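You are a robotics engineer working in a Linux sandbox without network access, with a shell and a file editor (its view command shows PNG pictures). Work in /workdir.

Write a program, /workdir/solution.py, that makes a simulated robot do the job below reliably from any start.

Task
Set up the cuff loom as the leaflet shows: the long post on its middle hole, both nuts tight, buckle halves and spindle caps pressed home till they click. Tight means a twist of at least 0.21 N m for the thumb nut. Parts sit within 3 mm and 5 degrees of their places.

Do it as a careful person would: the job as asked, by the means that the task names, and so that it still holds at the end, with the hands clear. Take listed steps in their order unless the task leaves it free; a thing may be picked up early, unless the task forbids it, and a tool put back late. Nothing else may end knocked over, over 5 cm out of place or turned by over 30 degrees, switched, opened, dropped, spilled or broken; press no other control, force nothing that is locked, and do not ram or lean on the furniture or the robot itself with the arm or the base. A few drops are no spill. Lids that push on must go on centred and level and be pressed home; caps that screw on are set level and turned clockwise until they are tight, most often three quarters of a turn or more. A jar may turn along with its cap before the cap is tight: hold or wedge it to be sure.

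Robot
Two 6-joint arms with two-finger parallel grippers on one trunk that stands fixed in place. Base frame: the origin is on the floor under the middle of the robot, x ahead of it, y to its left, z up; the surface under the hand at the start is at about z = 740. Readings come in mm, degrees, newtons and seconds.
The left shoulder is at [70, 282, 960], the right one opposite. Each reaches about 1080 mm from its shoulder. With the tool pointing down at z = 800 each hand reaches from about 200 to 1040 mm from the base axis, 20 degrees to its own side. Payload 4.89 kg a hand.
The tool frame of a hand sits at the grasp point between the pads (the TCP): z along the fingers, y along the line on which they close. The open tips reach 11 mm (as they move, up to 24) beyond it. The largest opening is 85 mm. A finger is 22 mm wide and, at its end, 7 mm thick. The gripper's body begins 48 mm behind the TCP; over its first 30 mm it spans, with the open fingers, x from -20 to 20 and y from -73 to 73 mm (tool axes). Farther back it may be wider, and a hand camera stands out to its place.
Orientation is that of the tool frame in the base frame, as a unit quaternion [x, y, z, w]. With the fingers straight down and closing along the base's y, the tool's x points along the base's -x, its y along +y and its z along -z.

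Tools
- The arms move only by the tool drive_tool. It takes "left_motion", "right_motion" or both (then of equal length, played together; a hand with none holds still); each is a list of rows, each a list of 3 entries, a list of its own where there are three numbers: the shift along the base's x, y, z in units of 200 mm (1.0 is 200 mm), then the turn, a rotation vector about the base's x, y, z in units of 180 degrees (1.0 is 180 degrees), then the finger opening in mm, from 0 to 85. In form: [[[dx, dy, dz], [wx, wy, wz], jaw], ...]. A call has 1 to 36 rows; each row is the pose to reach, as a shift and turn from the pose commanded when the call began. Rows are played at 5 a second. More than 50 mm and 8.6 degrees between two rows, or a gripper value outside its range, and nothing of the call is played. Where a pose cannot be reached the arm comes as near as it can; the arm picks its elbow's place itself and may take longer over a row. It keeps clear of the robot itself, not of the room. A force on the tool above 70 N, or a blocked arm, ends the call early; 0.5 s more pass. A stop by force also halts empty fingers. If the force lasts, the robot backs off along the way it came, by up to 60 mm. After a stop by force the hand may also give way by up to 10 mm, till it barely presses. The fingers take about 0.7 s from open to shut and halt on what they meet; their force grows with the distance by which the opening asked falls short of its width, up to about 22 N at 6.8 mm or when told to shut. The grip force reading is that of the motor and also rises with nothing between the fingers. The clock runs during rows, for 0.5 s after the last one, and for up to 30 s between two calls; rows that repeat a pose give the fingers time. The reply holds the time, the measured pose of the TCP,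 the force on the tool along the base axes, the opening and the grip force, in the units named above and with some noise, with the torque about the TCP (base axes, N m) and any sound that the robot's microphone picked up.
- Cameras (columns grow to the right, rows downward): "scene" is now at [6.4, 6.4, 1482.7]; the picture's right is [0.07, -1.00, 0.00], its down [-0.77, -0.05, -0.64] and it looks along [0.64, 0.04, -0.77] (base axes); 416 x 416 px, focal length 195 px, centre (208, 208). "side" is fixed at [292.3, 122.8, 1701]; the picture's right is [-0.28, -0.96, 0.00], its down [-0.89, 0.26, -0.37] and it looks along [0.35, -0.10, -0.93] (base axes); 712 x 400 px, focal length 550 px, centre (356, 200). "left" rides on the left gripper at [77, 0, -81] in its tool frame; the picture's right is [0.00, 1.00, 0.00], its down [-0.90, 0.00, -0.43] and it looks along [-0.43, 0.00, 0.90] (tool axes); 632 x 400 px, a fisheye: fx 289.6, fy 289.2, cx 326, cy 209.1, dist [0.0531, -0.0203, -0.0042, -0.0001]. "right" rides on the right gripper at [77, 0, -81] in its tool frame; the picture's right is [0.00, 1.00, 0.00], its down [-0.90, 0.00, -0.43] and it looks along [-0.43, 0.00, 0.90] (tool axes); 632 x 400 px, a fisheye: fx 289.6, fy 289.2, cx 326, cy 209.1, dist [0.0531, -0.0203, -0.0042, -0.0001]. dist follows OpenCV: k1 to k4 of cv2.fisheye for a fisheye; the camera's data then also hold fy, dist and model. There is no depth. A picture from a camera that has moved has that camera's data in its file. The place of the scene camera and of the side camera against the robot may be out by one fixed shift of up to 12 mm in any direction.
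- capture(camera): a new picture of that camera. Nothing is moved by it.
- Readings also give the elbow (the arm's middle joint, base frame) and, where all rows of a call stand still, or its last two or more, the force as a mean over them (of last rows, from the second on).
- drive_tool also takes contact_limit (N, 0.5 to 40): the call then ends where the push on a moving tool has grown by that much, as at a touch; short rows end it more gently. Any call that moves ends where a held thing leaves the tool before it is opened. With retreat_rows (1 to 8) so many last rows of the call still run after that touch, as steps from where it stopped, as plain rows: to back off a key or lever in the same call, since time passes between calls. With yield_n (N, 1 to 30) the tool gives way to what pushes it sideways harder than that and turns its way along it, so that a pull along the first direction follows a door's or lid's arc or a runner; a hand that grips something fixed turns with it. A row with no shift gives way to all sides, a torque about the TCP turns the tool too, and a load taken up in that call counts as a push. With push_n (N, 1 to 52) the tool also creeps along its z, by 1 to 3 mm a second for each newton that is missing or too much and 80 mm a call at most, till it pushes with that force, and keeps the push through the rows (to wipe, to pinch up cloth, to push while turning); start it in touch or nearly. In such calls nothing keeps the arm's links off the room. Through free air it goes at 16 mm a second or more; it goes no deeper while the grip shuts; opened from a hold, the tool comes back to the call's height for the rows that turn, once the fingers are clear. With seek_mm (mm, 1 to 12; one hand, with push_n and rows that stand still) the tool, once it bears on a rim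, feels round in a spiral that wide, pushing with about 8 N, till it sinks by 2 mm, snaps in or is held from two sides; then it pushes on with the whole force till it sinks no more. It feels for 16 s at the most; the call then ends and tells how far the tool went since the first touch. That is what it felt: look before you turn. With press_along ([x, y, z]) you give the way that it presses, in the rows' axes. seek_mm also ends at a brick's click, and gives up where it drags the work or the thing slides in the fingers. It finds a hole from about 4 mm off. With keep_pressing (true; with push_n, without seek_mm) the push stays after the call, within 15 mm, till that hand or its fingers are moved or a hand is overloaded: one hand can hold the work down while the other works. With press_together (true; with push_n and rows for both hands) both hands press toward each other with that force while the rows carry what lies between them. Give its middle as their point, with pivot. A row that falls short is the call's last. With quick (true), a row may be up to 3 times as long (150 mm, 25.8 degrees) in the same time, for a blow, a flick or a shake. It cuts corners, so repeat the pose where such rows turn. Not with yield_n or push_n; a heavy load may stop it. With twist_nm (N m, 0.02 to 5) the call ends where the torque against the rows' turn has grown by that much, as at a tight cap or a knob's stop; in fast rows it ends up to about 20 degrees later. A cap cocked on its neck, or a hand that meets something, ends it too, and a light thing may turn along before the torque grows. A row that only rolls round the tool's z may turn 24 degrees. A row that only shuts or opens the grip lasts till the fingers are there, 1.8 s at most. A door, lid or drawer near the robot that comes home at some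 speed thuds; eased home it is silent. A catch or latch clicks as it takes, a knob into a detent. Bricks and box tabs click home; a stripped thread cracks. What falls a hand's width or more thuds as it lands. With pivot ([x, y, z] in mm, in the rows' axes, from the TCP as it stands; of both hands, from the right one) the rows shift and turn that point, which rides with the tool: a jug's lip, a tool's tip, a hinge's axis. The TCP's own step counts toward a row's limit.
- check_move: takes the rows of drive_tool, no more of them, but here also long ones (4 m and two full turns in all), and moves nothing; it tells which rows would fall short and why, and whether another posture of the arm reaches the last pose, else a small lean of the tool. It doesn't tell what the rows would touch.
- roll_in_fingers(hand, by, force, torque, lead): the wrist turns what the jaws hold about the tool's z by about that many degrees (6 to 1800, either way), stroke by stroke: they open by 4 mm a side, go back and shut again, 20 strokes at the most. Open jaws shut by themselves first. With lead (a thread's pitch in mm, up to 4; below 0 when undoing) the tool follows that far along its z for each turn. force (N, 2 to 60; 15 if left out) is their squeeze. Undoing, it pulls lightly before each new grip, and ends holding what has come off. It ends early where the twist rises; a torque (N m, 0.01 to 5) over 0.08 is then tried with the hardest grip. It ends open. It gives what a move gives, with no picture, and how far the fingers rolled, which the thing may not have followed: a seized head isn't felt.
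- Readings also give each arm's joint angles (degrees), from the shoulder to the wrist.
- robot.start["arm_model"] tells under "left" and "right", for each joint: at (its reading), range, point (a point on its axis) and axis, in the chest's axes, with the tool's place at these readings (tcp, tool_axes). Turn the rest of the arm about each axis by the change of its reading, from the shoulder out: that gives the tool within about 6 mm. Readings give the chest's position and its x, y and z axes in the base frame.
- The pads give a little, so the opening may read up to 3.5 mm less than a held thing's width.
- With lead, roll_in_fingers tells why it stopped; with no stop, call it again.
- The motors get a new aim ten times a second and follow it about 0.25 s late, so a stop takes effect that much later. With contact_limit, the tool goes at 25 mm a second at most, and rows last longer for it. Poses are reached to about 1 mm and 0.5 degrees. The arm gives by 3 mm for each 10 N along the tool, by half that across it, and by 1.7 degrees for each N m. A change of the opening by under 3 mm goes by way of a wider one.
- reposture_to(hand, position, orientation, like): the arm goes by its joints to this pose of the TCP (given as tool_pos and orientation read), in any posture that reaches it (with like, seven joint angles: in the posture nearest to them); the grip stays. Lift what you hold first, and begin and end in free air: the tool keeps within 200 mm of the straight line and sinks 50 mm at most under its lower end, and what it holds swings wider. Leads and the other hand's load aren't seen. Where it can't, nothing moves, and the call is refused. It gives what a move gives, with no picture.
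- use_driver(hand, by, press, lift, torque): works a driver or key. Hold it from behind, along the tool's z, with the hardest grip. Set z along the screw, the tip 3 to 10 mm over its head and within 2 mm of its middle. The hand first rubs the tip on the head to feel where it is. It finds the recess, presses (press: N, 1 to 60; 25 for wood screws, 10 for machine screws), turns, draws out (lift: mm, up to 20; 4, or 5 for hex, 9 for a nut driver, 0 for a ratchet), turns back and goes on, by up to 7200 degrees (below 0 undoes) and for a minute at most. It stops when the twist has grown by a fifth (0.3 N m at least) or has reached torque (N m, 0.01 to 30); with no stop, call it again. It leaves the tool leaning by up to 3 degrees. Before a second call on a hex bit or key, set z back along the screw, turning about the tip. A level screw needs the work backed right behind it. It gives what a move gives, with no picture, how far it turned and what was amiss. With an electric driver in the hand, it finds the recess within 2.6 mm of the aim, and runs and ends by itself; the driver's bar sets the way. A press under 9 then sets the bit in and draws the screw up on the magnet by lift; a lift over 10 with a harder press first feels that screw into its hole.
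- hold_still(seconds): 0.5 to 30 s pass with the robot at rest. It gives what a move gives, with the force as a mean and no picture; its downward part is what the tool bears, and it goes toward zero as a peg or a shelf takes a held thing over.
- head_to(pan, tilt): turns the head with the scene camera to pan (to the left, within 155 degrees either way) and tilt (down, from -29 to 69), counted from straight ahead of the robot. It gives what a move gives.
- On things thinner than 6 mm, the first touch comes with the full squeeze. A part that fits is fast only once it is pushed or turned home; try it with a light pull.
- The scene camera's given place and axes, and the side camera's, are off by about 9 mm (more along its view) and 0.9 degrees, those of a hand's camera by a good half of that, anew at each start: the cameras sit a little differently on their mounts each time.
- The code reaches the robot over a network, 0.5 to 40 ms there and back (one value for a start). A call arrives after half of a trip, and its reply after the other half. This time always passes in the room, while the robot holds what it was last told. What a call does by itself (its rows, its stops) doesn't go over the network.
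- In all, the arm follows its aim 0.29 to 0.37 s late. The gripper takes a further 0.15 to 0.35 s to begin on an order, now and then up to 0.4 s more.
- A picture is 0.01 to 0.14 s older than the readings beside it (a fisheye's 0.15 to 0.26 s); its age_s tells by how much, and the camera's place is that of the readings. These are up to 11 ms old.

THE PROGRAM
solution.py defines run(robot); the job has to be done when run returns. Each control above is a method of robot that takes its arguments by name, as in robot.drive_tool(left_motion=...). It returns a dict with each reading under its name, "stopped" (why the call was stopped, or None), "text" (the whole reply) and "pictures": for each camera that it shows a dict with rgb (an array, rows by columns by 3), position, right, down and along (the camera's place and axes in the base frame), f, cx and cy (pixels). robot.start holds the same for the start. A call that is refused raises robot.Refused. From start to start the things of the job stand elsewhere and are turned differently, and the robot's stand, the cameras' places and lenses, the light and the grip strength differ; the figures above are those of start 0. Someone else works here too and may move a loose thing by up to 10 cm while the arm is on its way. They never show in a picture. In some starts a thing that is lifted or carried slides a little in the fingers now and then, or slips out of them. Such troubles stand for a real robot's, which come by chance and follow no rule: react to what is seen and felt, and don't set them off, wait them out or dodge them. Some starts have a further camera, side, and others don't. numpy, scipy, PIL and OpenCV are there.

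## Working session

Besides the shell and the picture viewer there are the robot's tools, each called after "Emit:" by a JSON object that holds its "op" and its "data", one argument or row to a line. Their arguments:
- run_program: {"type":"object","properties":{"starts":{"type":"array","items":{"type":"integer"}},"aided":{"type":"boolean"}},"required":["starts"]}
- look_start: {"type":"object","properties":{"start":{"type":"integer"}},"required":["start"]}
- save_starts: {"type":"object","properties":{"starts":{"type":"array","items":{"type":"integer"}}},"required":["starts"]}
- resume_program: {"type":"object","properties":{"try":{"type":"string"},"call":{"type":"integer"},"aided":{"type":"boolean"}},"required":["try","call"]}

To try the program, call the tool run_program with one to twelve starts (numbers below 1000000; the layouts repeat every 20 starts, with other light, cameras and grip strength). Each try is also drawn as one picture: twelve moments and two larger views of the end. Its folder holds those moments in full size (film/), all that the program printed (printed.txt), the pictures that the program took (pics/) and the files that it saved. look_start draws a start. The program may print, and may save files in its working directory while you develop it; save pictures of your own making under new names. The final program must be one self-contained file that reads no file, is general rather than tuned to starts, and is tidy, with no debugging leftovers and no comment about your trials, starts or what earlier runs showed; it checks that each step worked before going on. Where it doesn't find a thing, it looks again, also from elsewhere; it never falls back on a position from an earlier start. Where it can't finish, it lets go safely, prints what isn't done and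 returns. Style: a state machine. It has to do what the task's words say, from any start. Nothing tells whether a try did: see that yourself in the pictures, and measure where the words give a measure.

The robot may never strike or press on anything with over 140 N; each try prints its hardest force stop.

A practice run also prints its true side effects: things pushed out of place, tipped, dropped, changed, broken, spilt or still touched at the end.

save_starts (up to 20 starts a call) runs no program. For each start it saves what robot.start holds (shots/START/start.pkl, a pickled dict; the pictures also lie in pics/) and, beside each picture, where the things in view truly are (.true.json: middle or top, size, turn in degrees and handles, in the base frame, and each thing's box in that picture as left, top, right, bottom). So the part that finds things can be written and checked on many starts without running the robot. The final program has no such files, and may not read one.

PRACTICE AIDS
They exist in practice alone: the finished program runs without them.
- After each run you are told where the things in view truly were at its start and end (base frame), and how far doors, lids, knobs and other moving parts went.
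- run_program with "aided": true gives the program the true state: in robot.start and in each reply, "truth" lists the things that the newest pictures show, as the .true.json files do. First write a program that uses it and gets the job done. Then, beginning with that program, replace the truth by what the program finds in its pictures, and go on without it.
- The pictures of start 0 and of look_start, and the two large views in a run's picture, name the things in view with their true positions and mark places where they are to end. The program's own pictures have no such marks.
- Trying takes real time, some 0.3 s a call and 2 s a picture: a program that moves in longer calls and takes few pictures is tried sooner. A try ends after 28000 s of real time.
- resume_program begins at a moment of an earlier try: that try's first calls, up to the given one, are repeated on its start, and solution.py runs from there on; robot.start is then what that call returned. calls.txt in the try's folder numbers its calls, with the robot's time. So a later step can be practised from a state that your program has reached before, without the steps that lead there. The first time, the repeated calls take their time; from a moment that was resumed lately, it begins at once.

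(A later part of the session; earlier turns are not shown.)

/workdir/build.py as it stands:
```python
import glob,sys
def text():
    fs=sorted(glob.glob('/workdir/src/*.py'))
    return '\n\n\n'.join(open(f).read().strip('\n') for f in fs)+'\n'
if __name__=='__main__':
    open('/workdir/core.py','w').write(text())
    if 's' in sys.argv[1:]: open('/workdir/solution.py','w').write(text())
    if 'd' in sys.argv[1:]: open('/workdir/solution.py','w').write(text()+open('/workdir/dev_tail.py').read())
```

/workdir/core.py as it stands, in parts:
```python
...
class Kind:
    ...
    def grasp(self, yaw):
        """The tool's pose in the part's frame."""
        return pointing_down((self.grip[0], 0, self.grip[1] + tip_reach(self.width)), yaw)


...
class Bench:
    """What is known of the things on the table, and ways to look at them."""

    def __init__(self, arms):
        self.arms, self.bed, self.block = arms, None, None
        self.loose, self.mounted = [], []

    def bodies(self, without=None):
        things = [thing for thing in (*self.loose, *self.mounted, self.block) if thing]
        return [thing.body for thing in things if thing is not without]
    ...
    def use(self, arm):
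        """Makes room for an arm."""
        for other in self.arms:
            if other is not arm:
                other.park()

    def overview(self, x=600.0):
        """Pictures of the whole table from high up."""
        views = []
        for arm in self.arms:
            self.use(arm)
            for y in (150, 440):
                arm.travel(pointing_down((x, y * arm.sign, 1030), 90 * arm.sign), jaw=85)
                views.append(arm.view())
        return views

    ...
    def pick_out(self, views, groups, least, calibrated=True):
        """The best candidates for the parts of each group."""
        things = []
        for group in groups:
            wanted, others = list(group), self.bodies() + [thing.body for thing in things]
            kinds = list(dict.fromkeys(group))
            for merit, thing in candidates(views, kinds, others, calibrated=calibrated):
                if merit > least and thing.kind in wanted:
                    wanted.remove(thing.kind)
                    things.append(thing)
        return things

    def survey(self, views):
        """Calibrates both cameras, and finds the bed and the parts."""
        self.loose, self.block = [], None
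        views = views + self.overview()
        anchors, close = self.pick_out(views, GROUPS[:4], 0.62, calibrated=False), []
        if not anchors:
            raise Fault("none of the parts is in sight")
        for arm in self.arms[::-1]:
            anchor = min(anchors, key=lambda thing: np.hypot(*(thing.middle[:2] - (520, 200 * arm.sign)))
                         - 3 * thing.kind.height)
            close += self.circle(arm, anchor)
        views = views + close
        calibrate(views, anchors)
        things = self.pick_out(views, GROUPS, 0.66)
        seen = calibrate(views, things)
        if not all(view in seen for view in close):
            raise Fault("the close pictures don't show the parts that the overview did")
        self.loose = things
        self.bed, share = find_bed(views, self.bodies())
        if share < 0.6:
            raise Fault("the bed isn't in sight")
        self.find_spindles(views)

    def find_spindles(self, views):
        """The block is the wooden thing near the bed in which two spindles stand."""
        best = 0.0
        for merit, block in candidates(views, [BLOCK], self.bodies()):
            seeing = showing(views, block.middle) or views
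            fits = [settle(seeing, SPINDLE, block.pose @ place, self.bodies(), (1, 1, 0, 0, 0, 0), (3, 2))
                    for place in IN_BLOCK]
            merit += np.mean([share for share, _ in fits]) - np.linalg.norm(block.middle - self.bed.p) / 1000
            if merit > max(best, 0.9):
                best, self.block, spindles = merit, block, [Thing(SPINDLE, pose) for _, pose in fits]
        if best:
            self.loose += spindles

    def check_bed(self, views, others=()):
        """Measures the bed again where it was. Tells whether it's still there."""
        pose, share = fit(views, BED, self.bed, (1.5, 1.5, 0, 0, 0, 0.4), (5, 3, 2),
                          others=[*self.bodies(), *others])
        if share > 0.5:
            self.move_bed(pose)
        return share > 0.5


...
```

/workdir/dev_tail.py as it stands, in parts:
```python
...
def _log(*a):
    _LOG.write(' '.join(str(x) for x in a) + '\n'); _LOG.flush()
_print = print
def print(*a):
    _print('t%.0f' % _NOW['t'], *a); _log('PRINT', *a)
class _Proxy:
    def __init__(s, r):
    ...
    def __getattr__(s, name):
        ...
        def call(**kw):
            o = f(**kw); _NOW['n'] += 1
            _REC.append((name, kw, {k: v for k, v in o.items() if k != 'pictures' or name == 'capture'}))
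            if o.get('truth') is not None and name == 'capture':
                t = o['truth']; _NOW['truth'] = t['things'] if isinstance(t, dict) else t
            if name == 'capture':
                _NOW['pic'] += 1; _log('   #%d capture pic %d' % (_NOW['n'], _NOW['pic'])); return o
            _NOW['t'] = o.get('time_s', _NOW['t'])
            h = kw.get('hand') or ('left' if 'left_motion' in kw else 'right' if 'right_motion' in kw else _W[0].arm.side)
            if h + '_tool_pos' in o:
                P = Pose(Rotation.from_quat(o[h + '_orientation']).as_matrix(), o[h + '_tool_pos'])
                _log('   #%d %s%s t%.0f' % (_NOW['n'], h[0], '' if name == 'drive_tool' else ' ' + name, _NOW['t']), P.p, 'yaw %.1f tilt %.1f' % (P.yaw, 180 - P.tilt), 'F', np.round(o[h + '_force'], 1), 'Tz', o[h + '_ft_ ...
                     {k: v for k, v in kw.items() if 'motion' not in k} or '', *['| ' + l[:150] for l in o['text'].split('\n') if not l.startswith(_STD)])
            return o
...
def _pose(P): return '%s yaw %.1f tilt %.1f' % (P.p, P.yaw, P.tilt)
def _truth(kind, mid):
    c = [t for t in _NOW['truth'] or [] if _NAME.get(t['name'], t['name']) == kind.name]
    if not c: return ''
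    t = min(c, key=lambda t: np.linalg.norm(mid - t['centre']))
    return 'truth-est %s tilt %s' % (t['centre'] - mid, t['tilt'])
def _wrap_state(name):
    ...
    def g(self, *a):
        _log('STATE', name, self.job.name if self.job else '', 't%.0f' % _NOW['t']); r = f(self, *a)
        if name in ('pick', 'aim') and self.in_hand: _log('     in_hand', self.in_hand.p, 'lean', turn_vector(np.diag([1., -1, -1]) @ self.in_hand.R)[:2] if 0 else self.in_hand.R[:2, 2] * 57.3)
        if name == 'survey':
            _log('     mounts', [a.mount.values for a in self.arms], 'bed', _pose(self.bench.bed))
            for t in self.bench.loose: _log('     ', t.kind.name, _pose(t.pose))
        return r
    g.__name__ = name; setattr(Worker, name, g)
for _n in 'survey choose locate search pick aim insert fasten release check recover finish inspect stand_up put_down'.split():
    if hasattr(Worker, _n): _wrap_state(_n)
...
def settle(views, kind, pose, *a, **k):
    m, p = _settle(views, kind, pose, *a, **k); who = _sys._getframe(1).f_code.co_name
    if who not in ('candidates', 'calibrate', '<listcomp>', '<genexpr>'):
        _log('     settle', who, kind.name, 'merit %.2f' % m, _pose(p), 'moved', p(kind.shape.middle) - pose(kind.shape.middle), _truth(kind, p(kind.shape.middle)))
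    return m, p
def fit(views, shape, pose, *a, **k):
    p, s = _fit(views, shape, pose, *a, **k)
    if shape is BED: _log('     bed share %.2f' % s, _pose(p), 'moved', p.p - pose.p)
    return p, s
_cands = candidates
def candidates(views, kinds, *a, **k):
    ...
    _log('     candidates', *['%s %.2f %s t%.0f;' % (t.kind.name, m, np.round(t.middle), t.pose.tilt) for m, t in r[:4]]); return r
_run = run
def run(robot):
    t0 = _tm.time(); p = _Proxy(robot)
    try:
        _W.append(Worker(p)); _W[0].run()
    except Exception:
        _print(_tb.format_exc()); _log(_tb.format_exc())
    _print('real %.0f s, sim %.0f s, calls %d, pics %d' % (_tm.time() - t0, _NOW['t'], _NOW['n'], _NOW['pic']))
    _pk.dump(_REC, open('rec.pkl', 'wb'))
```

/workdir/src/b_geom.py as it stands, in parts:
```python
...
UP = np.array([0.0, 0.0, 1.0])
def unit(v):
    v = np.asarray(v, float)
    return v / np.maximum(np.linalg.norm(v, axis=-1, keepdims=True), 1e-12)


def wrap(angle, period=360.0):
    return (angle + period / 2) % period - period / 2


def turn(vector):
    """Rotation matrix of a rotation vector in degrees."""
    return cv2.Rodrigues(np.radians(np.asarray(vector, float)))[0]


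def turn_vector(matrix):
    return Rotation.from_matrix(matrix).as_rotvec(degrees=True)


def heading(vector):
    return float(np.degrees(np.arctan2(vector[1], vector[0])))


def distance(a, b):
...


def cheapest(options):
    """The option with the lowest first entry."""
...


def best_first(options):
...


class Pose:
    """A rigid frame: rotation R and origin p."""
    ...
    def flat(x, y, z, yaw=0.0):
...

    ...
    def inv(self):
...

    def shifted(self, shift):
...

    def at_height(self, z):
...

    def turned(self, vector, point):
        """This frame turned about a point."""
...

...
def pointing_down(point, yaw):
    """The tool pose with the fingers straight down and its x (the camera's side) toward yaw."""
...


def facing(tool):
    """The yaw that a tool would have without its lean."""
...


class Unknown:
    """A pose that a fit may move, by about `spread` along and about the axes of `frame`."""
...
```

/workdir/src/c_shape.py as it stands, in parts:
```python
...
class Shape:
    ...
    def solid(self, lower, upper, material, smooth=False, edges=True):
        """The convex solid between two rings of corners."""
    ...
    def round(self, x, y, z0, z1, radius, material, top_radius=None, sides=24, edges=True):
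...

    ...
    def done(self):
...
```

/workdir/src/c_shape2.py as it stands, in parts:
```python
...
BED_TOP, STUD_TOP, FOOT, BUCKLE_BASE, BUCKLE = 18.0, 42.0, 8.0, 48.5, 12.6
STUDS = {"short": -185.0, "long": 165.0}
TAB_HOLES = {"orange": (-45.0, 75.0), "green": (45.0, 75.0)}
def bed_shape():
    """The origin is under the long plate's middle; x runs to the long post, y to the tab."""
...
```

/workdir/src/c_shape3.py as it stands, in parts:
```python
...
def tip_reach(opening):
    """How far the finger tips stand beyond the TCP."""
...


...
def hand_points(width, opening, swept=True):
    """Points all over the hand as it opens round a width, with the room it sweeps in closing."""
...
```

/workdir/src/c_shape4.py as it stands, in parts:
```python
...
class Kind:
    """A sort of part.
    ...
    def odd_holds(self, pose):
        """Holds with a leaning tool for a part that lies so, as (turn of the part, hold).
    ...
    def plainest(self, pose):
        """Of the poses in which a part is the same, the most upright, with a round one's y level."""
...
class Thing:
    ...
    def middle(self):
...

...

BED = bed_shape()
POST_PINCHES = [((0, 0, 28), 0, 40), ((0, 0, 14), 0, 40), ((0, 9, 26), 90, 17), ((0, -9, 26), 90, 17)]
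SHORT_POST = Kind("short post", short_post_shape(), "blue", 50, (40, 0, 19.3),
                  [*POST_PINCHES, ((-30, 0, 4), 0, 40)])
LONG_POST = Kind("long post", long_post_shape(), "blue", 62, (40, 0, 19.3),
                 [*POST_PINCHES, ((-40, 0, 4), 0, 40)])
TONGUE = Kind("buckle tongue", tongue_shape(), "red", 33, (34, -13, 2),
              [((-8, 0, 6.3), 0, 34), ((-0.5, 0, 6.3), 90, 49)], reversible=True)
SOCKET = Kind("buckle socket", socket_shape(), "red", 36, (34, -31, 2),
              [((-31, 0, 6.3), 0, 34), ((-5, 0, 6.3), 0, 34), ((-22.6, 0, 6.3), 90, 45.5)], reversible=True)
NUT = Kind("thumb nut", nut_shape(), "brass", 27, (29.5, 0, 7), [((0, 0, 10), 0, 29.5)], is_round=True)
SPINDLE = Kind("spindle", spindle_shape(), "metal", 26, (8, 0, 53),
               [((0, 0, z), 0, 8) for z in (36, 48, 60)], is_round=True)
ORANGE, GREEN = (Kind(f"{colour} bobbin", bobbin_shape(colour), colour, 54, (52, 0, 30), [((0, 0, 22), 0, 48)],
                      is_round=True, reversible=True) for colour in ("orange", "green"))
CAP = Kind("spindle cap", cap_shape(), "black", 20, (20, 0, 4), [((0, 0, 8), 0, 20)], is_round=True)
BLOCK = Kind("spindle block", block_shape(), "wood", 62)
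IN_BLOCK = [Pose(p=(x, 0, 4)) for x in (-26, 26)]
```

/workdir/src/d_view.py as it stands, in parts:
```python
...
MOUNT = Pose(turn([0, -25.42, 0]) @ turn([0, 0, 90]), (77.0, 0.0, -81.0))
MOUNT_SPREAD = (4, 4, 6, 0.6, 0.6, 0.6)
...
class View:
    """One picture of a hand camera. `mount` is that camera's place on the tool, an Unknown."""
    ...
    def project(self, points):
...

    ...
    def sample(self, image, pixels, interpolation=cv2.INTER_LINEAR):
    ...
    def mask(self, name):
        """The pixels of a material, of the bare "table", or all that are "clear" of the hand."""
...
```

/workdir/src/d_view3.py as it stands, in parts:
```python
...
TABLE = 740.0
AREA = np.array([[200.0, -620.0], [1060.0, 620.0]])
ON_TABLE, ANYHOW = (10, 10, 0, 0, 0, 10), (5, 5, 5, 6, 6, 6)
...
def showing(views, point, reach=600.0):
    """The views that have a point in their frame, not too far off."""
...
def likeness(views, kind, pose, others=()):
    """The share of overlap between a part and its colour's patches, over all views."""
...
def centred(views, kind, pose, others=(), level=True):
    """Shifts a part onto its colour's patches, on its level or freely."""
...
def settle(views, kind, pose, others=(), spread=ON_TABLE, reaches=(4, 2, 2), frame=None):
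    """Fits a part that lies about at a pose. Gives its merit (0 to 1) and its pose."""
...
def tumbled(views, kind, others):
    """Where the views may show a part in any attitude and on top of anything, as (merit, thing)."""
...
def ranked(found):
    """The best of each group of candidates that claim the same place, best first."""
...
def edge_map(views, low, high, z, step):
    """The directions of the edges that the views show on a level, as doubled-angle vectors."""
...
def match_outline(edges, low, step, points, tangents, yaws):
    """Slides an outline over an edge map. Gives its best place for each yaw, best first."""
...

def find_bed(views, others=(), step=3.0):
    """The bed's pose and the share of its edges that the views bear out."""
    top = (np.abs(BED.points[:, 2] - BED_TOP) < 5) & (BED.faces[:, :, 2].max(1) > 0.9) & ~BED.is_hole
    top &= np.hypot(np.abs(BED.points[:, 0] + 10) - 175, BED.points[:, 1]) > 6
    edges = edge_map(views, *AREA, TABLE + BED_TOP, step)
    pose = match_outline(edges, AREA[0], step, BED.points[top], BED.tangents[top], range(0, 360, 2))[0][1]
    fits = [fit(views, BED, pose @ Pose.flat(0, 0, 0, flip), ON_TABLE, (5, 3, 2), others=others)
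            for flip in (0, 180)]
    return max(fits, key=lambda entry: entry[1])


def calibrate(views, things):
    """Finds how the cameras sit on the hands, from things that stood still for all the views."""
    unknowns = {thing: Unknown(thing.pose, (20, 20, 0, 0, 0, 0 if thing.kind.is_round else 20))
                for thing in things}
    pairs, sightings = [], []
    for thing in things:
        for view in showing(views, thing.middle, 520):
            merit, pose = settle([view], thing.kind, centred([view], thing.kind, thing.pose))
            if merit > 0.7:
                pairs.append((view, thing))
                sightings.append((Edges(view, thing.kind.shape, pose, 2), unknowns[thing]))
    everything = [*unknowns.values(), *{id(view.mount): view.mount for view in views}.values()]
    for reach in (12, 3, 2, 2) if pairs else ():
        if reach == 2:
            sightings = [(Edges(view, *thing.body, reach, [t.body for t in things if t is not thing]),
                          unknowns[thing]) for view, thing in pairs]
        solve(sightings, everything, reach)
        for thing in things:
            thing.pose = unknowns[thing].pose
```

```bash
cd /workdir
cat > src/e_arm.py <<'EOF'
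# ----------------------------------------------------------------------------- arms

WRIST_RANGE, HAND_LENGTH, MOST_LEAN = 163.0, 242.0, 62.0


class Fault(Exception):
    """Something didn't go as it should; the message says what."""


class Arm:
    """One arm with its camera: its last readings, the pose it was last told (aim), ways to move."""

    def __init__(self, robot, side):
        self.robot, self.side = robot, side
        self.sign = 1.0 if side == "left" else -1.0
        self.shoulder = np.array([70.0, 282.0 * self.sign, 960.0])
        self.base = np.array([60.0, 420.0 * self.sign, 960.0])
        self.mount = Unknown(MOUNT, MOUNT_SPREAD, MOUNT)
        self.read(robot.start)
        self.jaw, self.held_width = min(self.width, 85.0), None

    def read(self, reply, told=None):
        """Takes in a reply. The aim is the pose that was told, unless the tool is far from it."""
        self.text, self.stopped, self.width = reply["text"], reply.get("stopped"), reply[f"{self.side}_width"]
        self.aim = self.pose = Pose(Rotation.from_quat(reply[f"{self.side}_orientation"]).as_matrix(),
                                    reply[f"{self.side}_tool_pos"])
        if told:
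            shift, twist = self.pose.p - told.p, turn_vector(self.pose.R @ told.R.T)
            if np.linalg.norm(shift) < 3 and np.linalg.norm(twist) < 2:
                self.aim = Pose(turn(0.15 * twist) @ told.R, told.p + 0.15 * shift)

    def view(self, reply=None):
        reply = reply or self.robot.capture(camera=self.side)
        return View(reply["pictures"][self.side], self.pose, self.width, self.mount)

    def drive(self, steps, **options):
        """Plays (pose, opening) steps in as many calls as they need. Tells if one was stopped."""
        for first in range(0, len(steps), 36):
            part, start = steps[first:first + 36], self.aim
            rows = [[((pose.p - start.p) / 200).tolist(), (turn_vector(pose.R @ start.R.T) / 180).tolist(),
                     float(jaw)] for pose, jaw in part]
            reply = self.robot.drive_tool(**{f"{self.side}_motion": rows}, **options)
            told, self.jaw = part[-1]
            if "row's line" in reply["text"]:
                way = unit(told.p - start.p)
                told = told.shifted(way * ((reply[f"{self.side}_tool_pos"] - told.p) @ way))
            elif reply["stopped"] or "push_n" in options:
                told = None
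            self.read(reply, told)
            if self.held_width and self.width < self.held_width - 5:
                raise Fault("the part slipped out of the fingers")
            if "out of reach" in self.text:
                raise Fault(f"the {self.side} hand can't reach that far")
            if self.stopped:
                if not options:
                    raise Fault(f"the {self.side} hand was stopped: {self.stopped}")
                return True
        return False

    def wrist(self, pose):
        """About how far the last joint stands from its middle at this pose."""
        return wrap(facing(pose) - 180 - heading(pose.p - HAND_LENGTH * pose.R[:, 2] - self.shoulder))

    def stretch(self, pose):
        """What share of its reach the arm needs for a pose."""
        x, y, z = pose.p - HAND_LENGTH * pose.R[:, 2] - self.base
        return np.hypot(x, y) / (np.hypot(np.sqrt(817 ** 2 - z ** 2) + 100, 133) - 10)

    def strain(self, pose, swing=0.0):
        """How awkward it is to work at a pose and to rise from it; infinite if it can't be done."""
        lean, stretch = 180 - pose.tilt, self.stretch(pose.shifted(100 * UP))
        wrist = (abs(self.wrist(pose)) + swing + lean / 2) / WRIST_RANGE
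        if max(stretch, wrist, lean / MOST_LEAN) > 1 or pose.p[0] - HAND_LENGTH * pose.R[0, 2] < 250:
            return np.inf
        return 3 * stretch ** 6 + wrist ** 4 + max(0.0, -self.sign * pose.p[1] - 100) / 100

    def within_reach(self, pose):
        """A pose drawn toward the arm's base as far as need be."""
        while self.stretch(pose) > 1:
            pose = pose.shifted(5 * unit((self.base - pose.p) * (1, 1, 0)))
        return pose

    def line(self, start, end, jaw, step=40.0, twist=8.0):
        """Steps along a straight line, turning the way that keeps the wrist within its range."""
        shift, spin = end.p - start.p, wrap(facing(end) - facing(start))
        spin += 360 * round((self.wrist(end) - self.wrist(start) + wrap(
            heading(end.p - self.shoulder) - heading(start.p - self.shoulder)) - spin) / 360)
        lean = turn_vector(start.R.T @ turn(-spin * UP) @ end.R)
        angle = abs(spin) + np.linalg.norm(lean)
        count = int(max(1, np.ceil(np.linalg.norm(shift) / step), np.ceil(angle / twist)))
        return [(Pose(turn(spin * t * UP) @ start.R @ turn(lean * t), start.p + shift * t), jaw)
                for t in np.arange(1, count + 1) / count]

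    def move(self, *targets, jaw=None, step=40.0, twist=8.0, rest=1, **options):
        """Goes through poses, each with the step given or as (pose, its own step)."""
        jaw, steps, at = self.jaw if jaw is None else jaw, [], self.aim
        for target in targets:
            pose, length = target if isinstance(target, tuple) else (target, step)
            steps += self.line(at, pose, jaw, length, twist)
            at = pose
        return self.drive(steps + steps[-1:] * rest, **options)

    def travel(self, goal, jaw=None):
        """Goes to a pose at the higher of both ends' levels, crossing and turning near the robot."""
        def corner(pose, x):
            point = np.array([x, pose.p[1], level])
            swing = heading(point - self.shoulder) - heading(pose.p - self.shoulder)
            return self.within_reach(Pose(turn(swing * UP) @ pose.R, point))
        start = self.aim
        level = max(start.p[2], goal.p[2]) + 25 * distance(start.R[2], goal.R[2])
        x = min(start.p[0], goal.p[0])
        self.move(corner(start, start.p[0]), corner(start, x), corner(goal, x), corner(goal, goal.p[0]), goal,
                  jaw=jaw, step=30 if self.held_width else 40, rest=2)

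    def rise(self, height):
        self.move(self.aim.at_height(max(height, self.aim.p[2])), step=20)

    def grip(self, jaw):
        self.held_width = None
        self.drive([(self.aim, jaw)])

    def park(self):
        goal = pointing_down((430, 540 * self.sign, 1000), 180)
        if distance(self.aim.p, goal.p) > 20:
            self.travel(goal)
EOF
cat > src/f_bench.py <<'EOF'
# ----------------------------------------------------------------------------- the table

CLEAR, BLOCKED = 840.0, 60.0
GROUPS = ((SHORT_POST, LONG_POST), (ORANGE,), (GREEN,), (TONGUE, SOCKET), (NUT, NUT), (CAP, CAP))


class Relief:
    """How high things stand over each spot of the table, once for each margin round them."""

    CELL, MARGINS, COSTS = 1.5, (0, 1, 3, 5, 8), (BLOCKED, 12, 5, 2, 0.7, 0)
    GRID = np.dstack(np.broadcast_arrays(*np.meshgrid(*(np.arange(*ends, 1.5) for ends in AREA.T)), TABLE))

    def __init__(self, bodies, ground=0.0):
        heights = (self.GRID[..., 2] + ground).astype(np.float32)
        solids = [pose(solid[3]) for shape, pose in bodies for solid in shape.solids]
        for corners in sorted(solids, key=lambda corners: corners[:, 2].max()):
            cv2.fillConvexPoly(heights, cv2.convexHull(self.cells(corners)), float(corners[:, 2].max()))
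        discs = [cv2.getStructuringElement(cv2.MORPH_ELLIPSE, (2 * margin + 1,) * 2) for margin in self.MARGINS]
        self.heights = np.dstack([cv2.dilate(heights, disc) for disc in discs])

    def cells(self, points):
        cells = np.round((points[:, :2] - AREA[0]) / self.CELL)
        return np.clip(cells, 0, np.subtract(self.GRID.shape[1::-1], 1)).astype(np.int32)

    def gaps(self, points):
        """For each margin, by how much the points stay above everything."""
        x, y = self.cells(points).T
        return (points[:, 2:] - self.heights[y, x]).min(0)

    def cost(self, points):
        gaps = self.gaps(points)
        return self.COSTS[(gaps > 0.7).sum()] + max(0.0, -gaps[0])


class Bench:
    """What is known of the things on the table, and ways to look at them."""

    def __init__(self, arms):
        self.arms, self.bed, self.block, self.clutter = arms, None, None, None
        self.loose, self.mounted = [], []

    def bodies(self, *without):
        things = (*self.loose, *self.mounted, self.block, self.bed)
        return [thing.body for thing in things if thing and thing not in without]

    def use(self, arm):
        """Makes room for an arm."""
        for other in self.arms:
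            if other is not arm:
                other.park()

    def overview(self, x=600.0):
        """Pictures of the whole table from high up."""
        views = []
        for arm in self.arms:
            self.use(arm)
            for y in (150, 440):
                arm.travel(arm.within_reach(pointing_down((x, y * arm.sign, 1030), 90 * arm.sign)), jaw=85)
                views.append(arm.view())
        return views

    def circle(self, arm, point, stations):
        """Pictures of a point from stations round it, each (yaw, height, distance back)."""
        self.use(arm)
        views = []
        for yaw, z, back in stations:
            pose = pointing_down((*point[:2], z), yaw)
            arm.travel(arm.within_reach(pose.shifted(-back * pose.R[:, 0])), jaw=85)
            views.append(arm.view())
        return views

    def look_round(self, spot):
        """Pictures of a spot from high enough to touch nothing that may stand there."""
        arm = cheapest((distance(arm.base[:2], spot[:2]) + 0.3 * distance(arm.aim.p, spot), arm)
                       for arm in self.arms)[1]
        point = np.clip(spot[:2], (340, -560), (780, 560))
        return self.circle(arm, point, ((120, 925, 10), (180, 925, 20), (240, 925, 10)))

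    def pick_out(self, views, groups, least, calibrated=True):
        """The best candidates for the parts of each group."""
        things = []
        for group in groups:
            wanted, others = list(group), [thing.body for thing in things]
            for merit, thing in standing(views, list(dict.fromkeys(group)), others, calibrated):
                if merit > least and thing.kind in wanted:
                    wanted.remove(thing.kind)
                    things.append(thing)
        return things

    def survey(self, views):
        """Calibrates both cameras on parts seen from far and near, and finds the bed and the parts."""
        self.loose, self.bed, self.block = [], None, None
        views = views + self.overview()
        anchors, close = self.pick_out(views, GROUPS[:4], 0.62, calibrated=False), []
        if not anchors:
            raise Fault("none of the parts is in sight")
        for arm in self.arms[::-1]:
            anchor = cheapest((distance(thing.middle[:2], (520, 200 * arm.sign)) - 6 * thing.kind.shape.middle[2],
                               thing) for thing in anchors)[1]
            close += [(view, anchor) for view in
                      self.circle(arm, anchor.middle, ((180, 930, 60), (105, 860, 15), (255, 860, 15)))]
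        views = views + [view for view, _ in close]
        calibrate(views, anchors)
        if any(likeness([view], anchor.kind, anchor.pose) < 0.7 for view, anchor in close):
            raise Fault("the close pictures don't show the parts where the overview did")
        self.loose = self.pick_out(views, GROUPS, 0.68)
        calibrate(views, self.loose)
        if not self.find_bed(views):
            raise Fault("the bed isn't in sight")
        self.find_block(views)
        self.find_clutter(views)

    def move_bed(self, pose):
        for thing in self.mounted:
            thing.pose = pose @ self.bed.pose.inv() @ thing.pose
        self.bed = self.bed or Thing(BED, pose)
        self.bed.pose = pose

    def find_bed(self, views, others=()):
        """Looks for the bed all over the table. Tells whether it was found."""
        pose, share = bed_in(views, [*self.bodies(self.bed, *self.mounted), *others])
        if share > 0.55:
            self.move_bed(pose)
        return share > 0.55

    def check_bed(self, views, others=()):
        """Measures the bed again where it was. Tells whether it's still there."""
        pose, share = fit(views, *self.bed.body, (1.5, 1.5, 0, 0, 0, 0.4), (5, 3, 2),
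                          others=[*self.bodies(self.bed), *others])
        if share > 0.5:
            self.move_bed(pose)
        return share > 0.5

    def find_block(self, views):
        """The block is the wooden thing near the bed in which two spindles stand."""
        best, others = 0.9, self.bodies()
        for merit, block in standing(views, [BLOCK], others):
            seeing = showing(views, block.middle) or views
            fits = [settle(seeing, SPINDLE, block.pose @ place, others, (1, 1, 0, 0, 0, 0), (3, 2))
                    for place in IN_BLOCK]
            merit += np.mean([share for share, _ in fits]) - distance(block.middle, self.bed.middle) / 1000
            if merit > best:
                best, self.block, spindles = merit, block, [Thing(SPINDLE, pose) for _, pose in fits]
        if self.block:
            self.loose += spindles

    def find_clutter(self, views):
        """Notes where no picture shows the bare table, though no known thing is there."""
        bare = np.max([view.sample(view.mask("table").astype(np.uint8), view.project(Relief.GRID))
                       for view in views], axis=0)
        unknown = Relief(self.bodies()).heights[..., -1] <= TABLE
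        self.clutter = Relief([], 40.0 * (unknown & (cv2.medianBlur(bare, 9) == 0)))

    def candidates(self, views, kind):
        """Where the views may show a missing part, best first, as (merit, thing).

        A part must rest on something, and is less likely where there was clutter all along.
        """
        others = self.bodies()
        found = standing(views, [kind], others) if kind is not SPINDLE else []
        if all(merit < 0.8 for merit, _ in found):
            found += tumbled(views, kind, others) if kind is not SPINDLE else []
        relief, rated = Relief(others), []
        for merit, thing in found:
            gaps = relief.gaps(thing.pose(kind.shape.points))
            merit -= np.clip((gaps[2] - 2) / 30, 0, 0.3) + np.clip((TABLE - 2 - thing.corners[:, 2].min()) / 30, 0, 0.3)
            rated.append((merit - 0.08 * (self.clutter.gaps(thing.middle[None] * (1, 1, 0))[0] < -TABLE), thing))
        return ranked(rated)
EOF
python3 - <<'EOF'
p='/workdir/src/d_view3.py';s=open(p).read()
a=s.index('def find_bed');b=s.index('def calibrate')
s=s[:a]+'''def bed_in(views, others, step=3.0):
    """The bed's pose and the share of its edges that the views bear out."""
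    bed = BED.shape
    top = (np.abs(bed.points[:, 2] - BED_TOP) < 5) & (bed.faces[:, :, 2].max(1) > 0.9) & ~bed.is_hole
    top &= np.hypot(np.abs(bed.points[:, 0] + 10) - 175, bed.points[:, 1]) > 6
    edges = edge_map(views, *AREA, TABLE + BED_TOP, step)
    pose = match_outline(edges, AREA[0], step, bed.points[top], bed.tangents[top], range(0, 360, 2))[0][1]
    fits = [fit(views, bed, pose @ Pose.flat(0, 0, 0, flip), ON_TABLE, (5, 3, 2), others=others)
            for flip in (0, 180)]
    return max(fits, key=lambda entry: entry[1])


'''+s[b:]
open(p,'w').write(s)
p='/workdir/src/c_shape4.py';s=open(p).read()
s=s.replace('BED = bed_shape()\n','BED = Kind("bed", bed_shape(), "metal", 220)\n')
open(p,'w').write(s)
EOF
cat > src/g_jobs.py <<'EOF'
# ----------------------------------------------------------------------------- the leaflet

class Job:
    """One part to mount, at `place` on the part of the job `base`, or on the bed.

    It goes there along `way` (its own axes) and may first touch `entry` before. A part that clicks
    is pushed with `force` at the most.
    """

    def __init__(self, name, kind, place, entry, base=None, way=(0, 0, -1), force=0.0):
        self.name, self.kind, self.place, self.base = name, kind, place, base
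        self.entry, self.way, self.force = entry, np.array(way, float), force
        self.thing, self.clicked = None, False


def leaflet():
    """The jobs in the leaflet's order."""
    posts = [Job("short post", SHORT_POST, Pose.flat(STUDS["short"] + 44, 0, BED_TOP), 24),
             Job("long post", LONG_POST, Pose.flat(STUDS["long"] - 64.3, 0, BED_TOP, 180), 24)]
    nuts = [Job(f"nut of the {name} post", NUT, Pose.flat(x, 0, STUD_TOP - 9), 9) for name, x in STUDS.items()]
    buckles = [Job(kind.name, kind, Pose.flat(x, 0, BUCKLE_BASE, 180), 25, post, (1, 0, 0), 18)
               for kind, x, post in ((TONGUE, 22.7, posts[0]), (SOCKET, 10.3, posts[1]))]
    spindles = [Job(f"spindle of the {name} bobbin", SPINDLE, Pose.flat(x, y, 4), 14)
                for name, (x, y) in TAB_HOLES.items()]
    bobbins = [Job(kind.name, kind, Pose.flat(0, 0, 18), 57, spindle)
               for kind, spindle in zip((ORANGE, GREEN), spindles)]
    caps = [Job(f"cap of the {name} bobbin", CAP, Pose.flat(0, 0, 65), 10, spindle, force=12)
            for name, spindle in zip(TAB_HOLES, spindles)]
    return posts + nuts + buckles + spindles + bobbins + caps


# Where a part is tried, across its way, when it doesn't go on at first.
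PROBES = [np.zeros(2)] * 2 + [radius * np.array([np.cos(angle), np.sin(angle)])
                              for radius, count in ((1.2, 6), (2.4, 8)) for angle in np.arange(count) * 2.4]
TOUCH, SWING, PITCH, SNUG, TIGHT = 4.0, 45.0, 1.25, 0.12, 0.32
DETOUR, MOST_FAULTS = 20.0, 14
EOF
cat > src/h_work.py <<'EOF'
# ----------------------------------------------------------------------------- planning

class Planner:
    """Chooses how to take a part, how to bring it to its place, and where to set it down."""

    def __init__(self, bench):
        self.bench, self.failed = bench, []

    def home(self, job):
        """Where a job's part is to go."""
        return (job.base.thing if job.base else self.bench.bed).pose @ job.place

    def cost(self, arm, tool, hold, relief, swing=0.0):
        """How bad a tool pose is: for the arm, for things nearby, and for tall things far out."""
        strain = arm.strain(tool, swing)
        if np.isinf(strain):
            return strain
        hand = tool(hand_points(hold.width, hold.opening))
        outward = (1 + tool.R[0, 0] + 10 * max(0.0, -tool.R[0, 2])) * np.interp(tool.p[0], (550, 750), (0.2, 2))
        failed = sum(distance(tool.p, other.p) < 10 and distance(tool.R, other.R) < 0.6 for other in self.failed)
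        return strain + relief.cost(hand) + min(self.bench.clutter.cost(hand), 16) / 2 + outward + 15 * failed

    def placing(self, job, arm, hold, in_hand, part):
        """The best tool pose that brings a part held so to its place, as (cost, pose)."""
        relief = Relief(self.bench.bodies(part, job.base and job.base.thing))
        turns, swing = (job.kind.turns[::18], SWING) if job.kind is NUT else (job.kind.turns, 0.0)
        tools = [self.home(job) @ spin @ in_hand.inv() for spin in turns]
        return cheapest((self.cost(arm, tool, hold, relief, swing), tool) for tool in tools)

    def taking(self, job, part, arms):
        """The best way to take a part, as (cost, arm, tool pose, hold)."""
        kind, relief, plans = part.kind, Relief(self.bench.bodies(part)), []
        for arm, hold in product(arms, kind.holds):
            onward = min(self.placing(job, arm, hold, hold.grasp.inv(), part)[0], DETOUR) + hold.penalty
            for spin in kind.turns:
                tool = part.pose @ spin @ hold.grasp
                plans.append((self.cost(arm, tool, hold, relief) + onward, arm, tool, hold))
        if cheapest(plans)[0] > DETOUR + 10:
            own = Relief([part.body])
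            for spin, hold in kind.odd_holds(part.pose):
                tool = part.pose @ spin @ hold.grasp
                onward = DETOUR + hold.penalty + own.cost(tool(hand_points(hold.width, hold.opening, False)))
                plans += [(self.cost(arm, tool, hold, relief) + onward, arm, tool, hold) for arm in arms]
        return cheapest(plans)

    def setting_down(self, job, arm, hold, in_hand, part):
        """The tool pose that stands a held part most upright on a free spot that both arms reach."""
        relief, corners = Relief(self.bench.bodies(part)), part.kind.shape.corners
        hand, table, leans = hand_points(hold.width, hold.opening), Relief([]), []
        for lean in range(-45, 61, 3):
            tool = pointing_down((0, 0, 0), 0) @ Pose(turn([0, lean, 0]))
            tool = tool.at_height(TABLE - (tool @ in_hand)(corners)[:, 2].min())
            leans.append((part.kind.plainest(tool @ in_hand).tilt + abs(lean) / 10 + 5 * table.cost(tool(hand)), tool))
        tool = cheapest(leans)[1]
        tool = tool.shifted(-(tool @ in_hand)(part.kind.shape.middle) * (1, 1, 0))
        taken = np.maximum(relief.heights[..., 0], self.bench.clutter.heights[..., 0]) > TABLE
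        room = cv2.distanceTransform((~taken).astype(np.uint8), cv2.DIST_L2, 3) * Relief.CELL - part.kind.shape.radius
        spots = np.array(list(product(range(340, 720, 20), range(-300, 301, 20), (0,))), float)
        x, y = relief.cells(spots).T
        costs = 400 / np.clip(room[y, x], 0.1, 70) + (spots[:, 1] / 120) ** 2
        options = []
        for i, yaw in product(np.argsort(costs)[:25], range(0, 360, 20)):
            pose = Pose.flat(*spots[i], yaw) @ tool
            astray = 0.0 if part.kind.is_round else abs(wrap((pose @ in_hand).yaw - self.home(job).yaw)) / 90
            options.append((costs[i] + astray + self.cost(arm, pose, hold, relief), pose))
        return cheapest(options)[1]
EOF
cat > src/i_work.py <<'EOF'
# ----------------------------------------------------------------------------- the state machine

class Worker:
    """Each state is a method that returns the next one. A Fault leads to `recover`."""

    def __init__(self, robot):
        self.robot, self.arms = robot, [Arm(robot, "left"), Arm(robot, "right")]
        self.bench, self.jobs = Bench(self.arms), leaflet()
        self.planner, self.arm = Planner(self.bench), self.arms[0]
        self.first_views = [arm.view(robot.start) for arm in self.arms]
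        self.job = self.part = self.hold = self.in_hand = None
        self.leads, self.searched, self.sweeps = [], [], []
        self.probe = self.faults = 0

    def run(self):
        state = self.survey
        while state and self.faults < MOST_FAULTS + 4:
            try:
                state = state()
            except (Fault, self.robot.Refused) as fault:
                print(f"{self.job.name if self.job else 'survey'}: {fault}")
                self.faults += 1
                state = self.recover
        for job in self.jobs:
            if not job.thing:
                print(f"not done: {job.name}")

    # Helpers.

    def hover(self, tool, part):
        """The pose above a tool pose from which a part is seen well."""
        height = max(CLEAR + 25, part.corners[:, 2].max() + 85)
        return self.arm.within_reach(pointing_down((*tool.p[:2], height), facing(tool)))

    def carrying(self, tool):
        """The pose above a tool pose at which the hand and its part clear everything."""
        points = np.vstack([self.in_hand(self.job.kind.shape.corners), hand_points(self.hold.width, self.hold.opening)])
        return tool.shifted((CLEAR - tool(points)[:, 2].min()) * UP)

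    def measure(self, view, thing, others=()):
        """Measures a mounted part within the play that it has. Gives the merit."""
        if thing.kind is SPINDLE:
            spread, frame = (0.2, 0.2, 0, 1.5, 1.5, 0), Pose(p=thing.pose([0, 0, 7]))
        else:
            spread, frame = (1, 1, 0, 0, 0, 1), None
        merit, thing.pose = settle([view], thing.kind, thing.pose, [*self.bench.bodies(thing), *others],
                                   spread, frame=frame)
        return merit

    def measure_held(self, view):
        """Measures the part between the pads. If it has slid, it has done so in their plane."""
        tool, kind, others = self.arm.pose, self.job.kind, self.bench.bodies()
        pads = tool @ Pose(p=(0, 0, tip_reach(self.hold.width) - 10))
        fits = [settle([view], kind, tool @ self.in_hand, others, (2, 0.3, 0.5, 0, 0, 0.3), frame=pads)]
        for drop, lean in product((0, 4, 9), (0, -7, 7, -16, 16)) if fits[0][0] < 0.88 else ():
            start = (tool @ self.in_hand).turned(lean * tool.R[:, 1], pads.p).shifted(-drop * UP)
            merit, pose = settle([view], kind, start, others, (4, 0.3, 4, 0, 6, 0.3), (6, 3, 2, 2), pads)
            fits.append((merit - 0.04, pose))
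        merit, self.part.pose = best_first(fits)[0]
        self.in_hand = tool.inv() @ self.part.pose
        return merit

    def lose(self, spot=None):
        """Begins a search for the job's part, at the spot where it was last."""
        if self.part in self.bench.loose:
            self.bench.loose.remove(self.part)
        self.part, self.leads = None, [] if spot is None else [spot]
        self.searched, self.sweeps = [], [600, 450, 720]
        return self.search

    # The states.

    def survey(self):
        views, self.first_views = self.first_views, []
        self.bench.survey(views)
        return self.choose

    def choose(self):
        """Takes up the next job, with the handiest of the parts for it."""
        self.job = next((job for job in self.jobs if not job.thing), None)
        if not self.job:
            return self.finish
        parts = [thing for thing in self.bench.loose if thing.kind is self.job.kind]
        if self.part not in parts:
            if not parts:
                return self.lose()
            self.part = cheapest((self.planner.taking(self.job, part, self.arms)[0], part) for part in parts)[1]
        return self.locate

    def search(self):
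        """Looks for a missing part round each lead, and over the whole table for new leads."""
        bench, kind = self.bench, self.job.kind
        if self.leads:
            self.searched.append(self.leads.pop(0))
            spot, views = self.searched[-1], bench.look_round(self.searched[-1])
        elif self.sweeps:
            spot, views = None, bench.overview(self.sweeps.pop(0))
        else:
            print(f"{self.job.name}: the {kind.name} is nowhere to be seen")
            return self.finish
        bench.check_bed(views) or bench.find_bed(views)
        for merit, thing in bench.candidates(views, kind):
            if spot is not None and distance(thing.middle[:2], spot[:2]) < 70 and merit > 0.7:
                self.part = thing
                bench.loose.append(thing)
                return self.choose
            if merit > 0.45 and all(distance(thing.middle[:2], other[:2]) > 50 for other in self.searched + self.leads):
                self.leads.append(thing.middle)
        return self.search

    def locate(self):
        """Looks at the part from close above."""
        part, kind = self.part, self.part.kind
        cost, self.arm, tool, self.hold = self.planner.taking(self.job, part, self.arms)
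        if np.isinf(cost):
            raise Fault("neither hand reaches the part")
        self.bench.use(self.arm)
        self.arm.travel(self.hover(tool, part), jaw=min(self.hold.opening + 16, 85))
        view, others = self.arm.view(), self.bench.bodies(part)
        pose = part.pose if kind is SPINDLE else centred([view], kind, part.pose, others)
        merit, pose = settle([view], kind, pose, others)
        if merit < (0.4 if kind is SPINDLE else 0.68):
            raise Fault("the part isn't where it was")
        part.pose = kind.plainest(pose)
        return self.pick

    def pick(self):
        """Grips the part and lifts it."""
        arm, part, failed = self.arm, self.part, self.planner.failed
        cost, _, tool, hold = self.planner.taking(self.job, part, [arm])
        if np.isinf(cost):
            return self.locate
        failed.append(tool)
        arm.move(tool.at_height(arm.aim.p[2]), jaw=hold.opening)
        if arm.move(tool, step=4, contact_limit=TOUCH) and arm.pose.p[2] > tool.p[2] + 2:
            raise Fault("the fingers met something on their way to the part")
        arm.grip(0)
        if not hold.width - 5 < arm.width < hold.width + 4.5:
            raise Fault(f"the fingers closed to {arm.width:.0f} mm, not on the part")
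        error = arm.pose.inv() @ tool
        self.in_hand = Pose(turn(turn_vector(error.R) * (0, 1, 0)), error.p * (1, 0, 1)) @ hold.grasp.inv()
        self.hold, self.probe, arm.held_width = hold, 0, arm.width
        self.bench.loose.remove(part)
        failed.pop()
        arm.rise(self.carrying(arm.aim).p[2])
        return self.carry if hold.direct else self.set_down

    def carry(self):
        """Brings the part to where the camera sees both it and its place."""
        kind = self.job.kind
        cost, tool = self.planner.placing(self.job, self.arm, self.hold, self.in_hand, self.part)
        if cost >= BLOCKED:
            return self.set_down
        back = 60 if kind.material == "blue" else 45 if kind.is_round else 0
        self.arm.travel(self.arm.within_reach(self.carrying(tool.shifted(-back * tool.R[:, 0]))))
        return self.aim

    def aim(self):
        """Measures the part in the hand, the bed, and what the part goes on."""
        job, bench, view = self.job, self.bench, self.arm.view()
        if self.measure_held(view) < (0.35 if job.kind is SPINDLE else 0.6):
            raise Fault("the part isn't held as it should be")
        if not bench.check_bed([view], [self.part.body]):
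            raise Fault("the bed isn't where it was")
        if job.base:
            self.measure(view, job.base.thing, [self.part.body])
        return self.insert

    def insert(self):
        """Brings the part home by feel."""
        arm, job, home = self.arm, self.job, self.planner.home(self.job)
        tool = cheapest((distance(pose.R, arm.aim.R), pose)
                        for pose in (home @ spin @ self.in_hand.inv() for spin in job.kind.turns))[1]
        way = home.R @ job.way
        aimed = tool.shifted(PROBES[self.probe] @ [home.R[:, 1], np.cross(way, home.R[:, 1])])
        ready = aimed.shifted(-(job.entry + 7) * way)
        arm.move(ready.at_height(max(arm.aim.p[2], ready.p[2])))
        if arm.aim.p[2] < ready.p[2] + 1 or not arm.move(ready, step=5, contact_limit=TOUCH):
            arm.move((aimed.shifted((3 - job.entry) * way), 1.5), (aimed.shifted(-3 * way), 3), (aimed.shifted(5 * way), 1.5),
                     contact_limit=job.force or TOUCH)
            if job.kind in (NUT, SPINDLE) and (tool.p - arm.pose.p) @ way > job.entry / 2:
                arm.drive([(arm.aim, 0)], push_n=8, seek_mm=4, press_along=way.tolist())
        short, job.clicked = (tool.p - arm.pose.p) @ way, "snap" in arm.text
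        if job.clicked if job.force else abs(short) < job.entry / 2:
            return self.fasten if job.kind is NUT else self.release
        print(f"{job.name}: stopped {short:.1f} mm short of its place")
        arm.move(arm.aim.shifted(-max(job.entry + 7 - short, 4) * way), step=4, rest=2)
        self.probe += 1
        if self.probe == len(PROBES):
            raise Fault("it doesn't go on")
        return self.aim

    def fasten(self):
        """Runs the nut down stroke by stroke, then twists it tight."""
        arm, home, wide, narrow = self.arm, self.planner.home(self.job), 38, 26
        yaw = facing(arm.aim) + wrap(home.yaw - facing(arm.aim), 180)
        z, lowest = (height + NUT.holds[0].grasp.p[2] for height in (home.p[2], TABLE + BED_TOP + FOOT))
        arm.grip(wide)
        for _ in range(16):
            first, last = (pointing_down((*home.p[:2], z), yaw + side * SWING) for side in (1, -1))
            arm.move(pointing_down(first.p, facing(arm.aim)), jaw=wide, rest=0)
            arm.move(first, twist=23, rest=0)
            stroke = [(first, narrow), *arm.line(first, last, narrow, twist=23), (last, narrow), (last, wide)]
            back = [*arm.line(last, first, wide, twist=23), (first, wide)]
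            z = max(z - 3 * 2 * SWING / 360 * PITCH, lowest)
            if arm.drive(stroke + back + stroke + back + stroke, twist_nm=SNUG):
                arm.grip(wide)
                arm.move(first.at_height(z), twist=8)
                arm.read(self.robot.roll_in_fingers(hand=arm.side, by=80, lead=PITCH, torque=TIGHT))
                arm.jaw = arm.width
                if "torque asked" in (arm.stopped or ""):
                    arm.grip(self.hold.opening)
                    arm.move(pointing_down(arm.aim.p, yaw))
                    return self.release
        raise Fault("the nut doesn't get tight")

    def release(self):
        """Lets go of the part in its place, and rises to look at it."""
        arm, job, part = self.arm, self.job, self.part
        part.pose, self.in_hand = self.planner.home(job), None
        if job.kind is NUT:
            part.pose = part.pose.at_height(TABLE + BED_TOP + FOOT)
        arm.grip(self.hold.opening)
        above = self.hover(arm.aim, part)
        arm.move((arm.aim.shifted(30 * UP), 10), arm.aim.at_height(above.p[2]), above, rest=2)
        return self.check

    def check(self):
        """Looks whether the part has stayed in its place."""
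        part, before = self.part, self.part.middle
        merit = self.measure(self.arm.view(), part)
        if merit < (0.4 if part.kind is SPINDLE else 0.55) or distance(part.middle, before) > 3:
            raise Fault("the part isn't in its place")
        print(f"{self.job.name}: done")
        self.job.thing, self.faults, self.planner.failed = part, 0, []
        self.bench.mounted.append(part)
        return self.choose

    def set_down(self):
        """Stands the part on a free spot, to take it anew."""
        arm, part = self.arm, self.part
        tool = self.planner.setting_down(self.job, arm, self.hold, self.in_hand, part)
        self.planner.failed.append(tool)
        arm.travel(self.carrying(tool))
        self.measure_held(arm.view())
        arm.move(tool.shifted(-12 * UP), step=4, contact_limit=3)
        self.planner.failed.pop()
        part.pose, self.in_hand, arm.held_width = arm.pose @ self.in_hand, None, None
        arm.drive([(arm.aim, jaw) for jaw in np.linspace(arm.width, self.hold.opening + 6, 5)])
        arm.rise(CLEAR + 50)
        self.faults += 1
        return self.lose(part.middle) if self.faults < MOST_FAULTS else self.finish

    def recover(self):
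        """Gets the hand free after a fault, and goes on from what is known."""
        arm = self.arm
        arm.read(self.robot.hold_still(seconds=0.5))
        if not self.job:
            return self.survey if self.faults < 5 and not self.jobs[0].thing else None
        if arm.held_width and arm.width > arm.held_width - 5:
            arm.rise(self.carrying(arm.aim).p[2])
            return self.set_down
        spot = arm.pose.p if self.in_hand or not self.part else self.part.middle
        self.in_hand = None
        arm.grip(min(arm.width + 12, 85))
        arm.rise(CLEAR + 50)
        return self.lose(spot) if self.faults < MOST_FAULTS else self.finish

    def finish(self):
        """Takes both hands away."""
        self.job = None
        for arm in self.arms:
            arm.park()


def run(robot):
    Worker(robot).run()
EOF
python3 - <<'EOF'
p='/workdir/dev_tail.py';s=open(p).read()
s=s.replace("'survey choose locate search pick aim insert fasten release check recover finish inspect stand_up put_down'","'survey choose locate search pick carry aim insert fasten release check recover finish set_down'")
s=s.replace("_pose(self.bench.bed))","_pose(self.bench.bed.pose))")
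s=s.replace("if who not in ('candidates', 'calibrate', '<listcomp>', '<genexpr>'):","if who not in ('standing', 'tumbled', 'calibrate', 'find_block', '<listcomp>', '<genexpr>', 'measure_held') or (who == 'measure_held' and len(a) < 3):")
s=s.replace("if shape is BED:","if shape is BED.shape:")
a=s.index('_cands = candidates');b=s.index('_run = run')
s=s[:a]+'''def _show(r): return ['%s %.2f %s t%.0f;' % (t.kind.name, m, np.round(t.middle), t.pose.tilt) for m, t in r[:4]]
_standing = standing
def standing(*a, **k):
    r = _standing(*a, **k); _log('     standing', *_show(r)); return r
_cands = Bench.candidates
def _c(self, *a):
    r = _cands(self, *a); _log('     candidates', *_show(r), _truth(a[1], r[0][1].middle) if r else ''); return r
Bench.candidates = _c
_mh = Worker.measure_held
def _m(self, view):
    b = self.in_hand; m = _mh(self, view); d = self.in_hand @ b.inv()
    _log('     held merit %.2f' % m, 'change', self.in_hand(self.job.kind.shape.middle) - b(self.job.kind.shape.middle), turn_vector(d.R), _truth(self.job.kind, self.part.middle)); return m
Worker.measure_held = _m
_tk = Planner.taking
def _t(self, job, part, arms):
    r = _tk(self, job, part, arms); _log('     taking cost %.1f' % r[0], r[1].side, _pose(r[2]), 'w', r[3].width, r[3].opening, 'pen %.1f' % r[3].penalty); return r
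Planner.taking = _t
'''+s[b:]
s=s.replace("""        if name in ('pick', 'aim') and self.in_hand: _log('     in_hand', self.in_hand.p, 'lean', turn_vector(np.diag([1., -1, -1]) @ self.in_hand.R)[:2] if 0 else self.in_hand.R[:2, 2] * 57.3)
""","")
s=s.replace("""                _log('   #%d %s%s t%.0f'""","""                _NOW['P'] = P
                _log('   #%d %s%s t%.0f'""")
s=s.replace("_run = run\n","""_rd = Arm.read
def _r(self, reply, told=None):
    _rd(self, reply, told)
    if told and _W and np.linalg.norm(self.pose.p - told.p) > 0: _log('        land', self.pose.p - told.p)
Arm.read = _r
_run = run
""")
s=s.replace("""    _print('real %.0f s""","""    if _NOW['truth']: _log('END', [(t['name'], t['centre'], t['tilt']) for t in _NOW['truth']])
    _print('real %.0f s""")
s=s.replace("    _print('t%.0f' % _NOW['t'], *a); _log('PRINT', *a)","    _log('PRINT', *a)\n    if not str(a[0]).endswith(': done') and 'mm short' not in str(a[0]): _print('t%.0f' % _NOW['t'], *a)")
open(p,'w').write(s)
EOF
python3 build.py d && python3 -c "import core; print(len(core.hand_points(40,56)))"; cat t4.py
```

```text
2564
from off import *
import sys
NAME={'red buckle tongue':'buckle tongue','red buckle socket':'buckle socket','bobbin spindle':'spindle'}
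def terr(th,T):
    c=[t['centre'] for t in T if NAME.get(t['name'],t['name'])==th.kind.name]
    return min(np.linalg.norm(th.middle[:2]-np.array(x[:2])) for x in c)
_s=core.settle
def settle(v,k,*a,**kw):
    r=_s(v,k,*a,**kw)
    if k is SPINDLE: print('   sp %.2f'%r[0],r[1].p)
    return r
core.settle=settle
for p in RUNS[int(sys.argv[1])::2]:
    V,T,err=load(p);S=V[:6];C=[v for v in V if v.tag=='cal'];print(p);t0=time.time()
    b=Bench([])
    anchors=b.pick_out(S,GROUPS[:4],0.62,False)
    print(' anchors',[(t.kind.name,round(terr(t,T))) for t in anchors],'%.1fs'%(time.time()-t0));t0=time.time()
    calibrate(S+C,anchors)
    things=b.pick_out(S+C,GROUPS,0.66);print(' things',[round(terr(t,T)) for t in things],'%.1fs'%(time.time()-t0));t0=time.time()
    used=calibrate(S+C,things);print(' cal',[sum(u is v for u in used) for v in S+C],[e.values for e in err.values()],'%.1fs'%(time.time()-t0));t0=time.time()
    b.loose=things;b.bed,sh=find_bed(S+C,b.bodies());print(' bed',sh,'%.1fs'%(time.time()-t0));t0=time.time()
    b.find_spindles(S+C);print(' spindles',[round(terr(t,T)) for t in b.loose[-2:]],'%.1fs'%(time.time()-t0))
```

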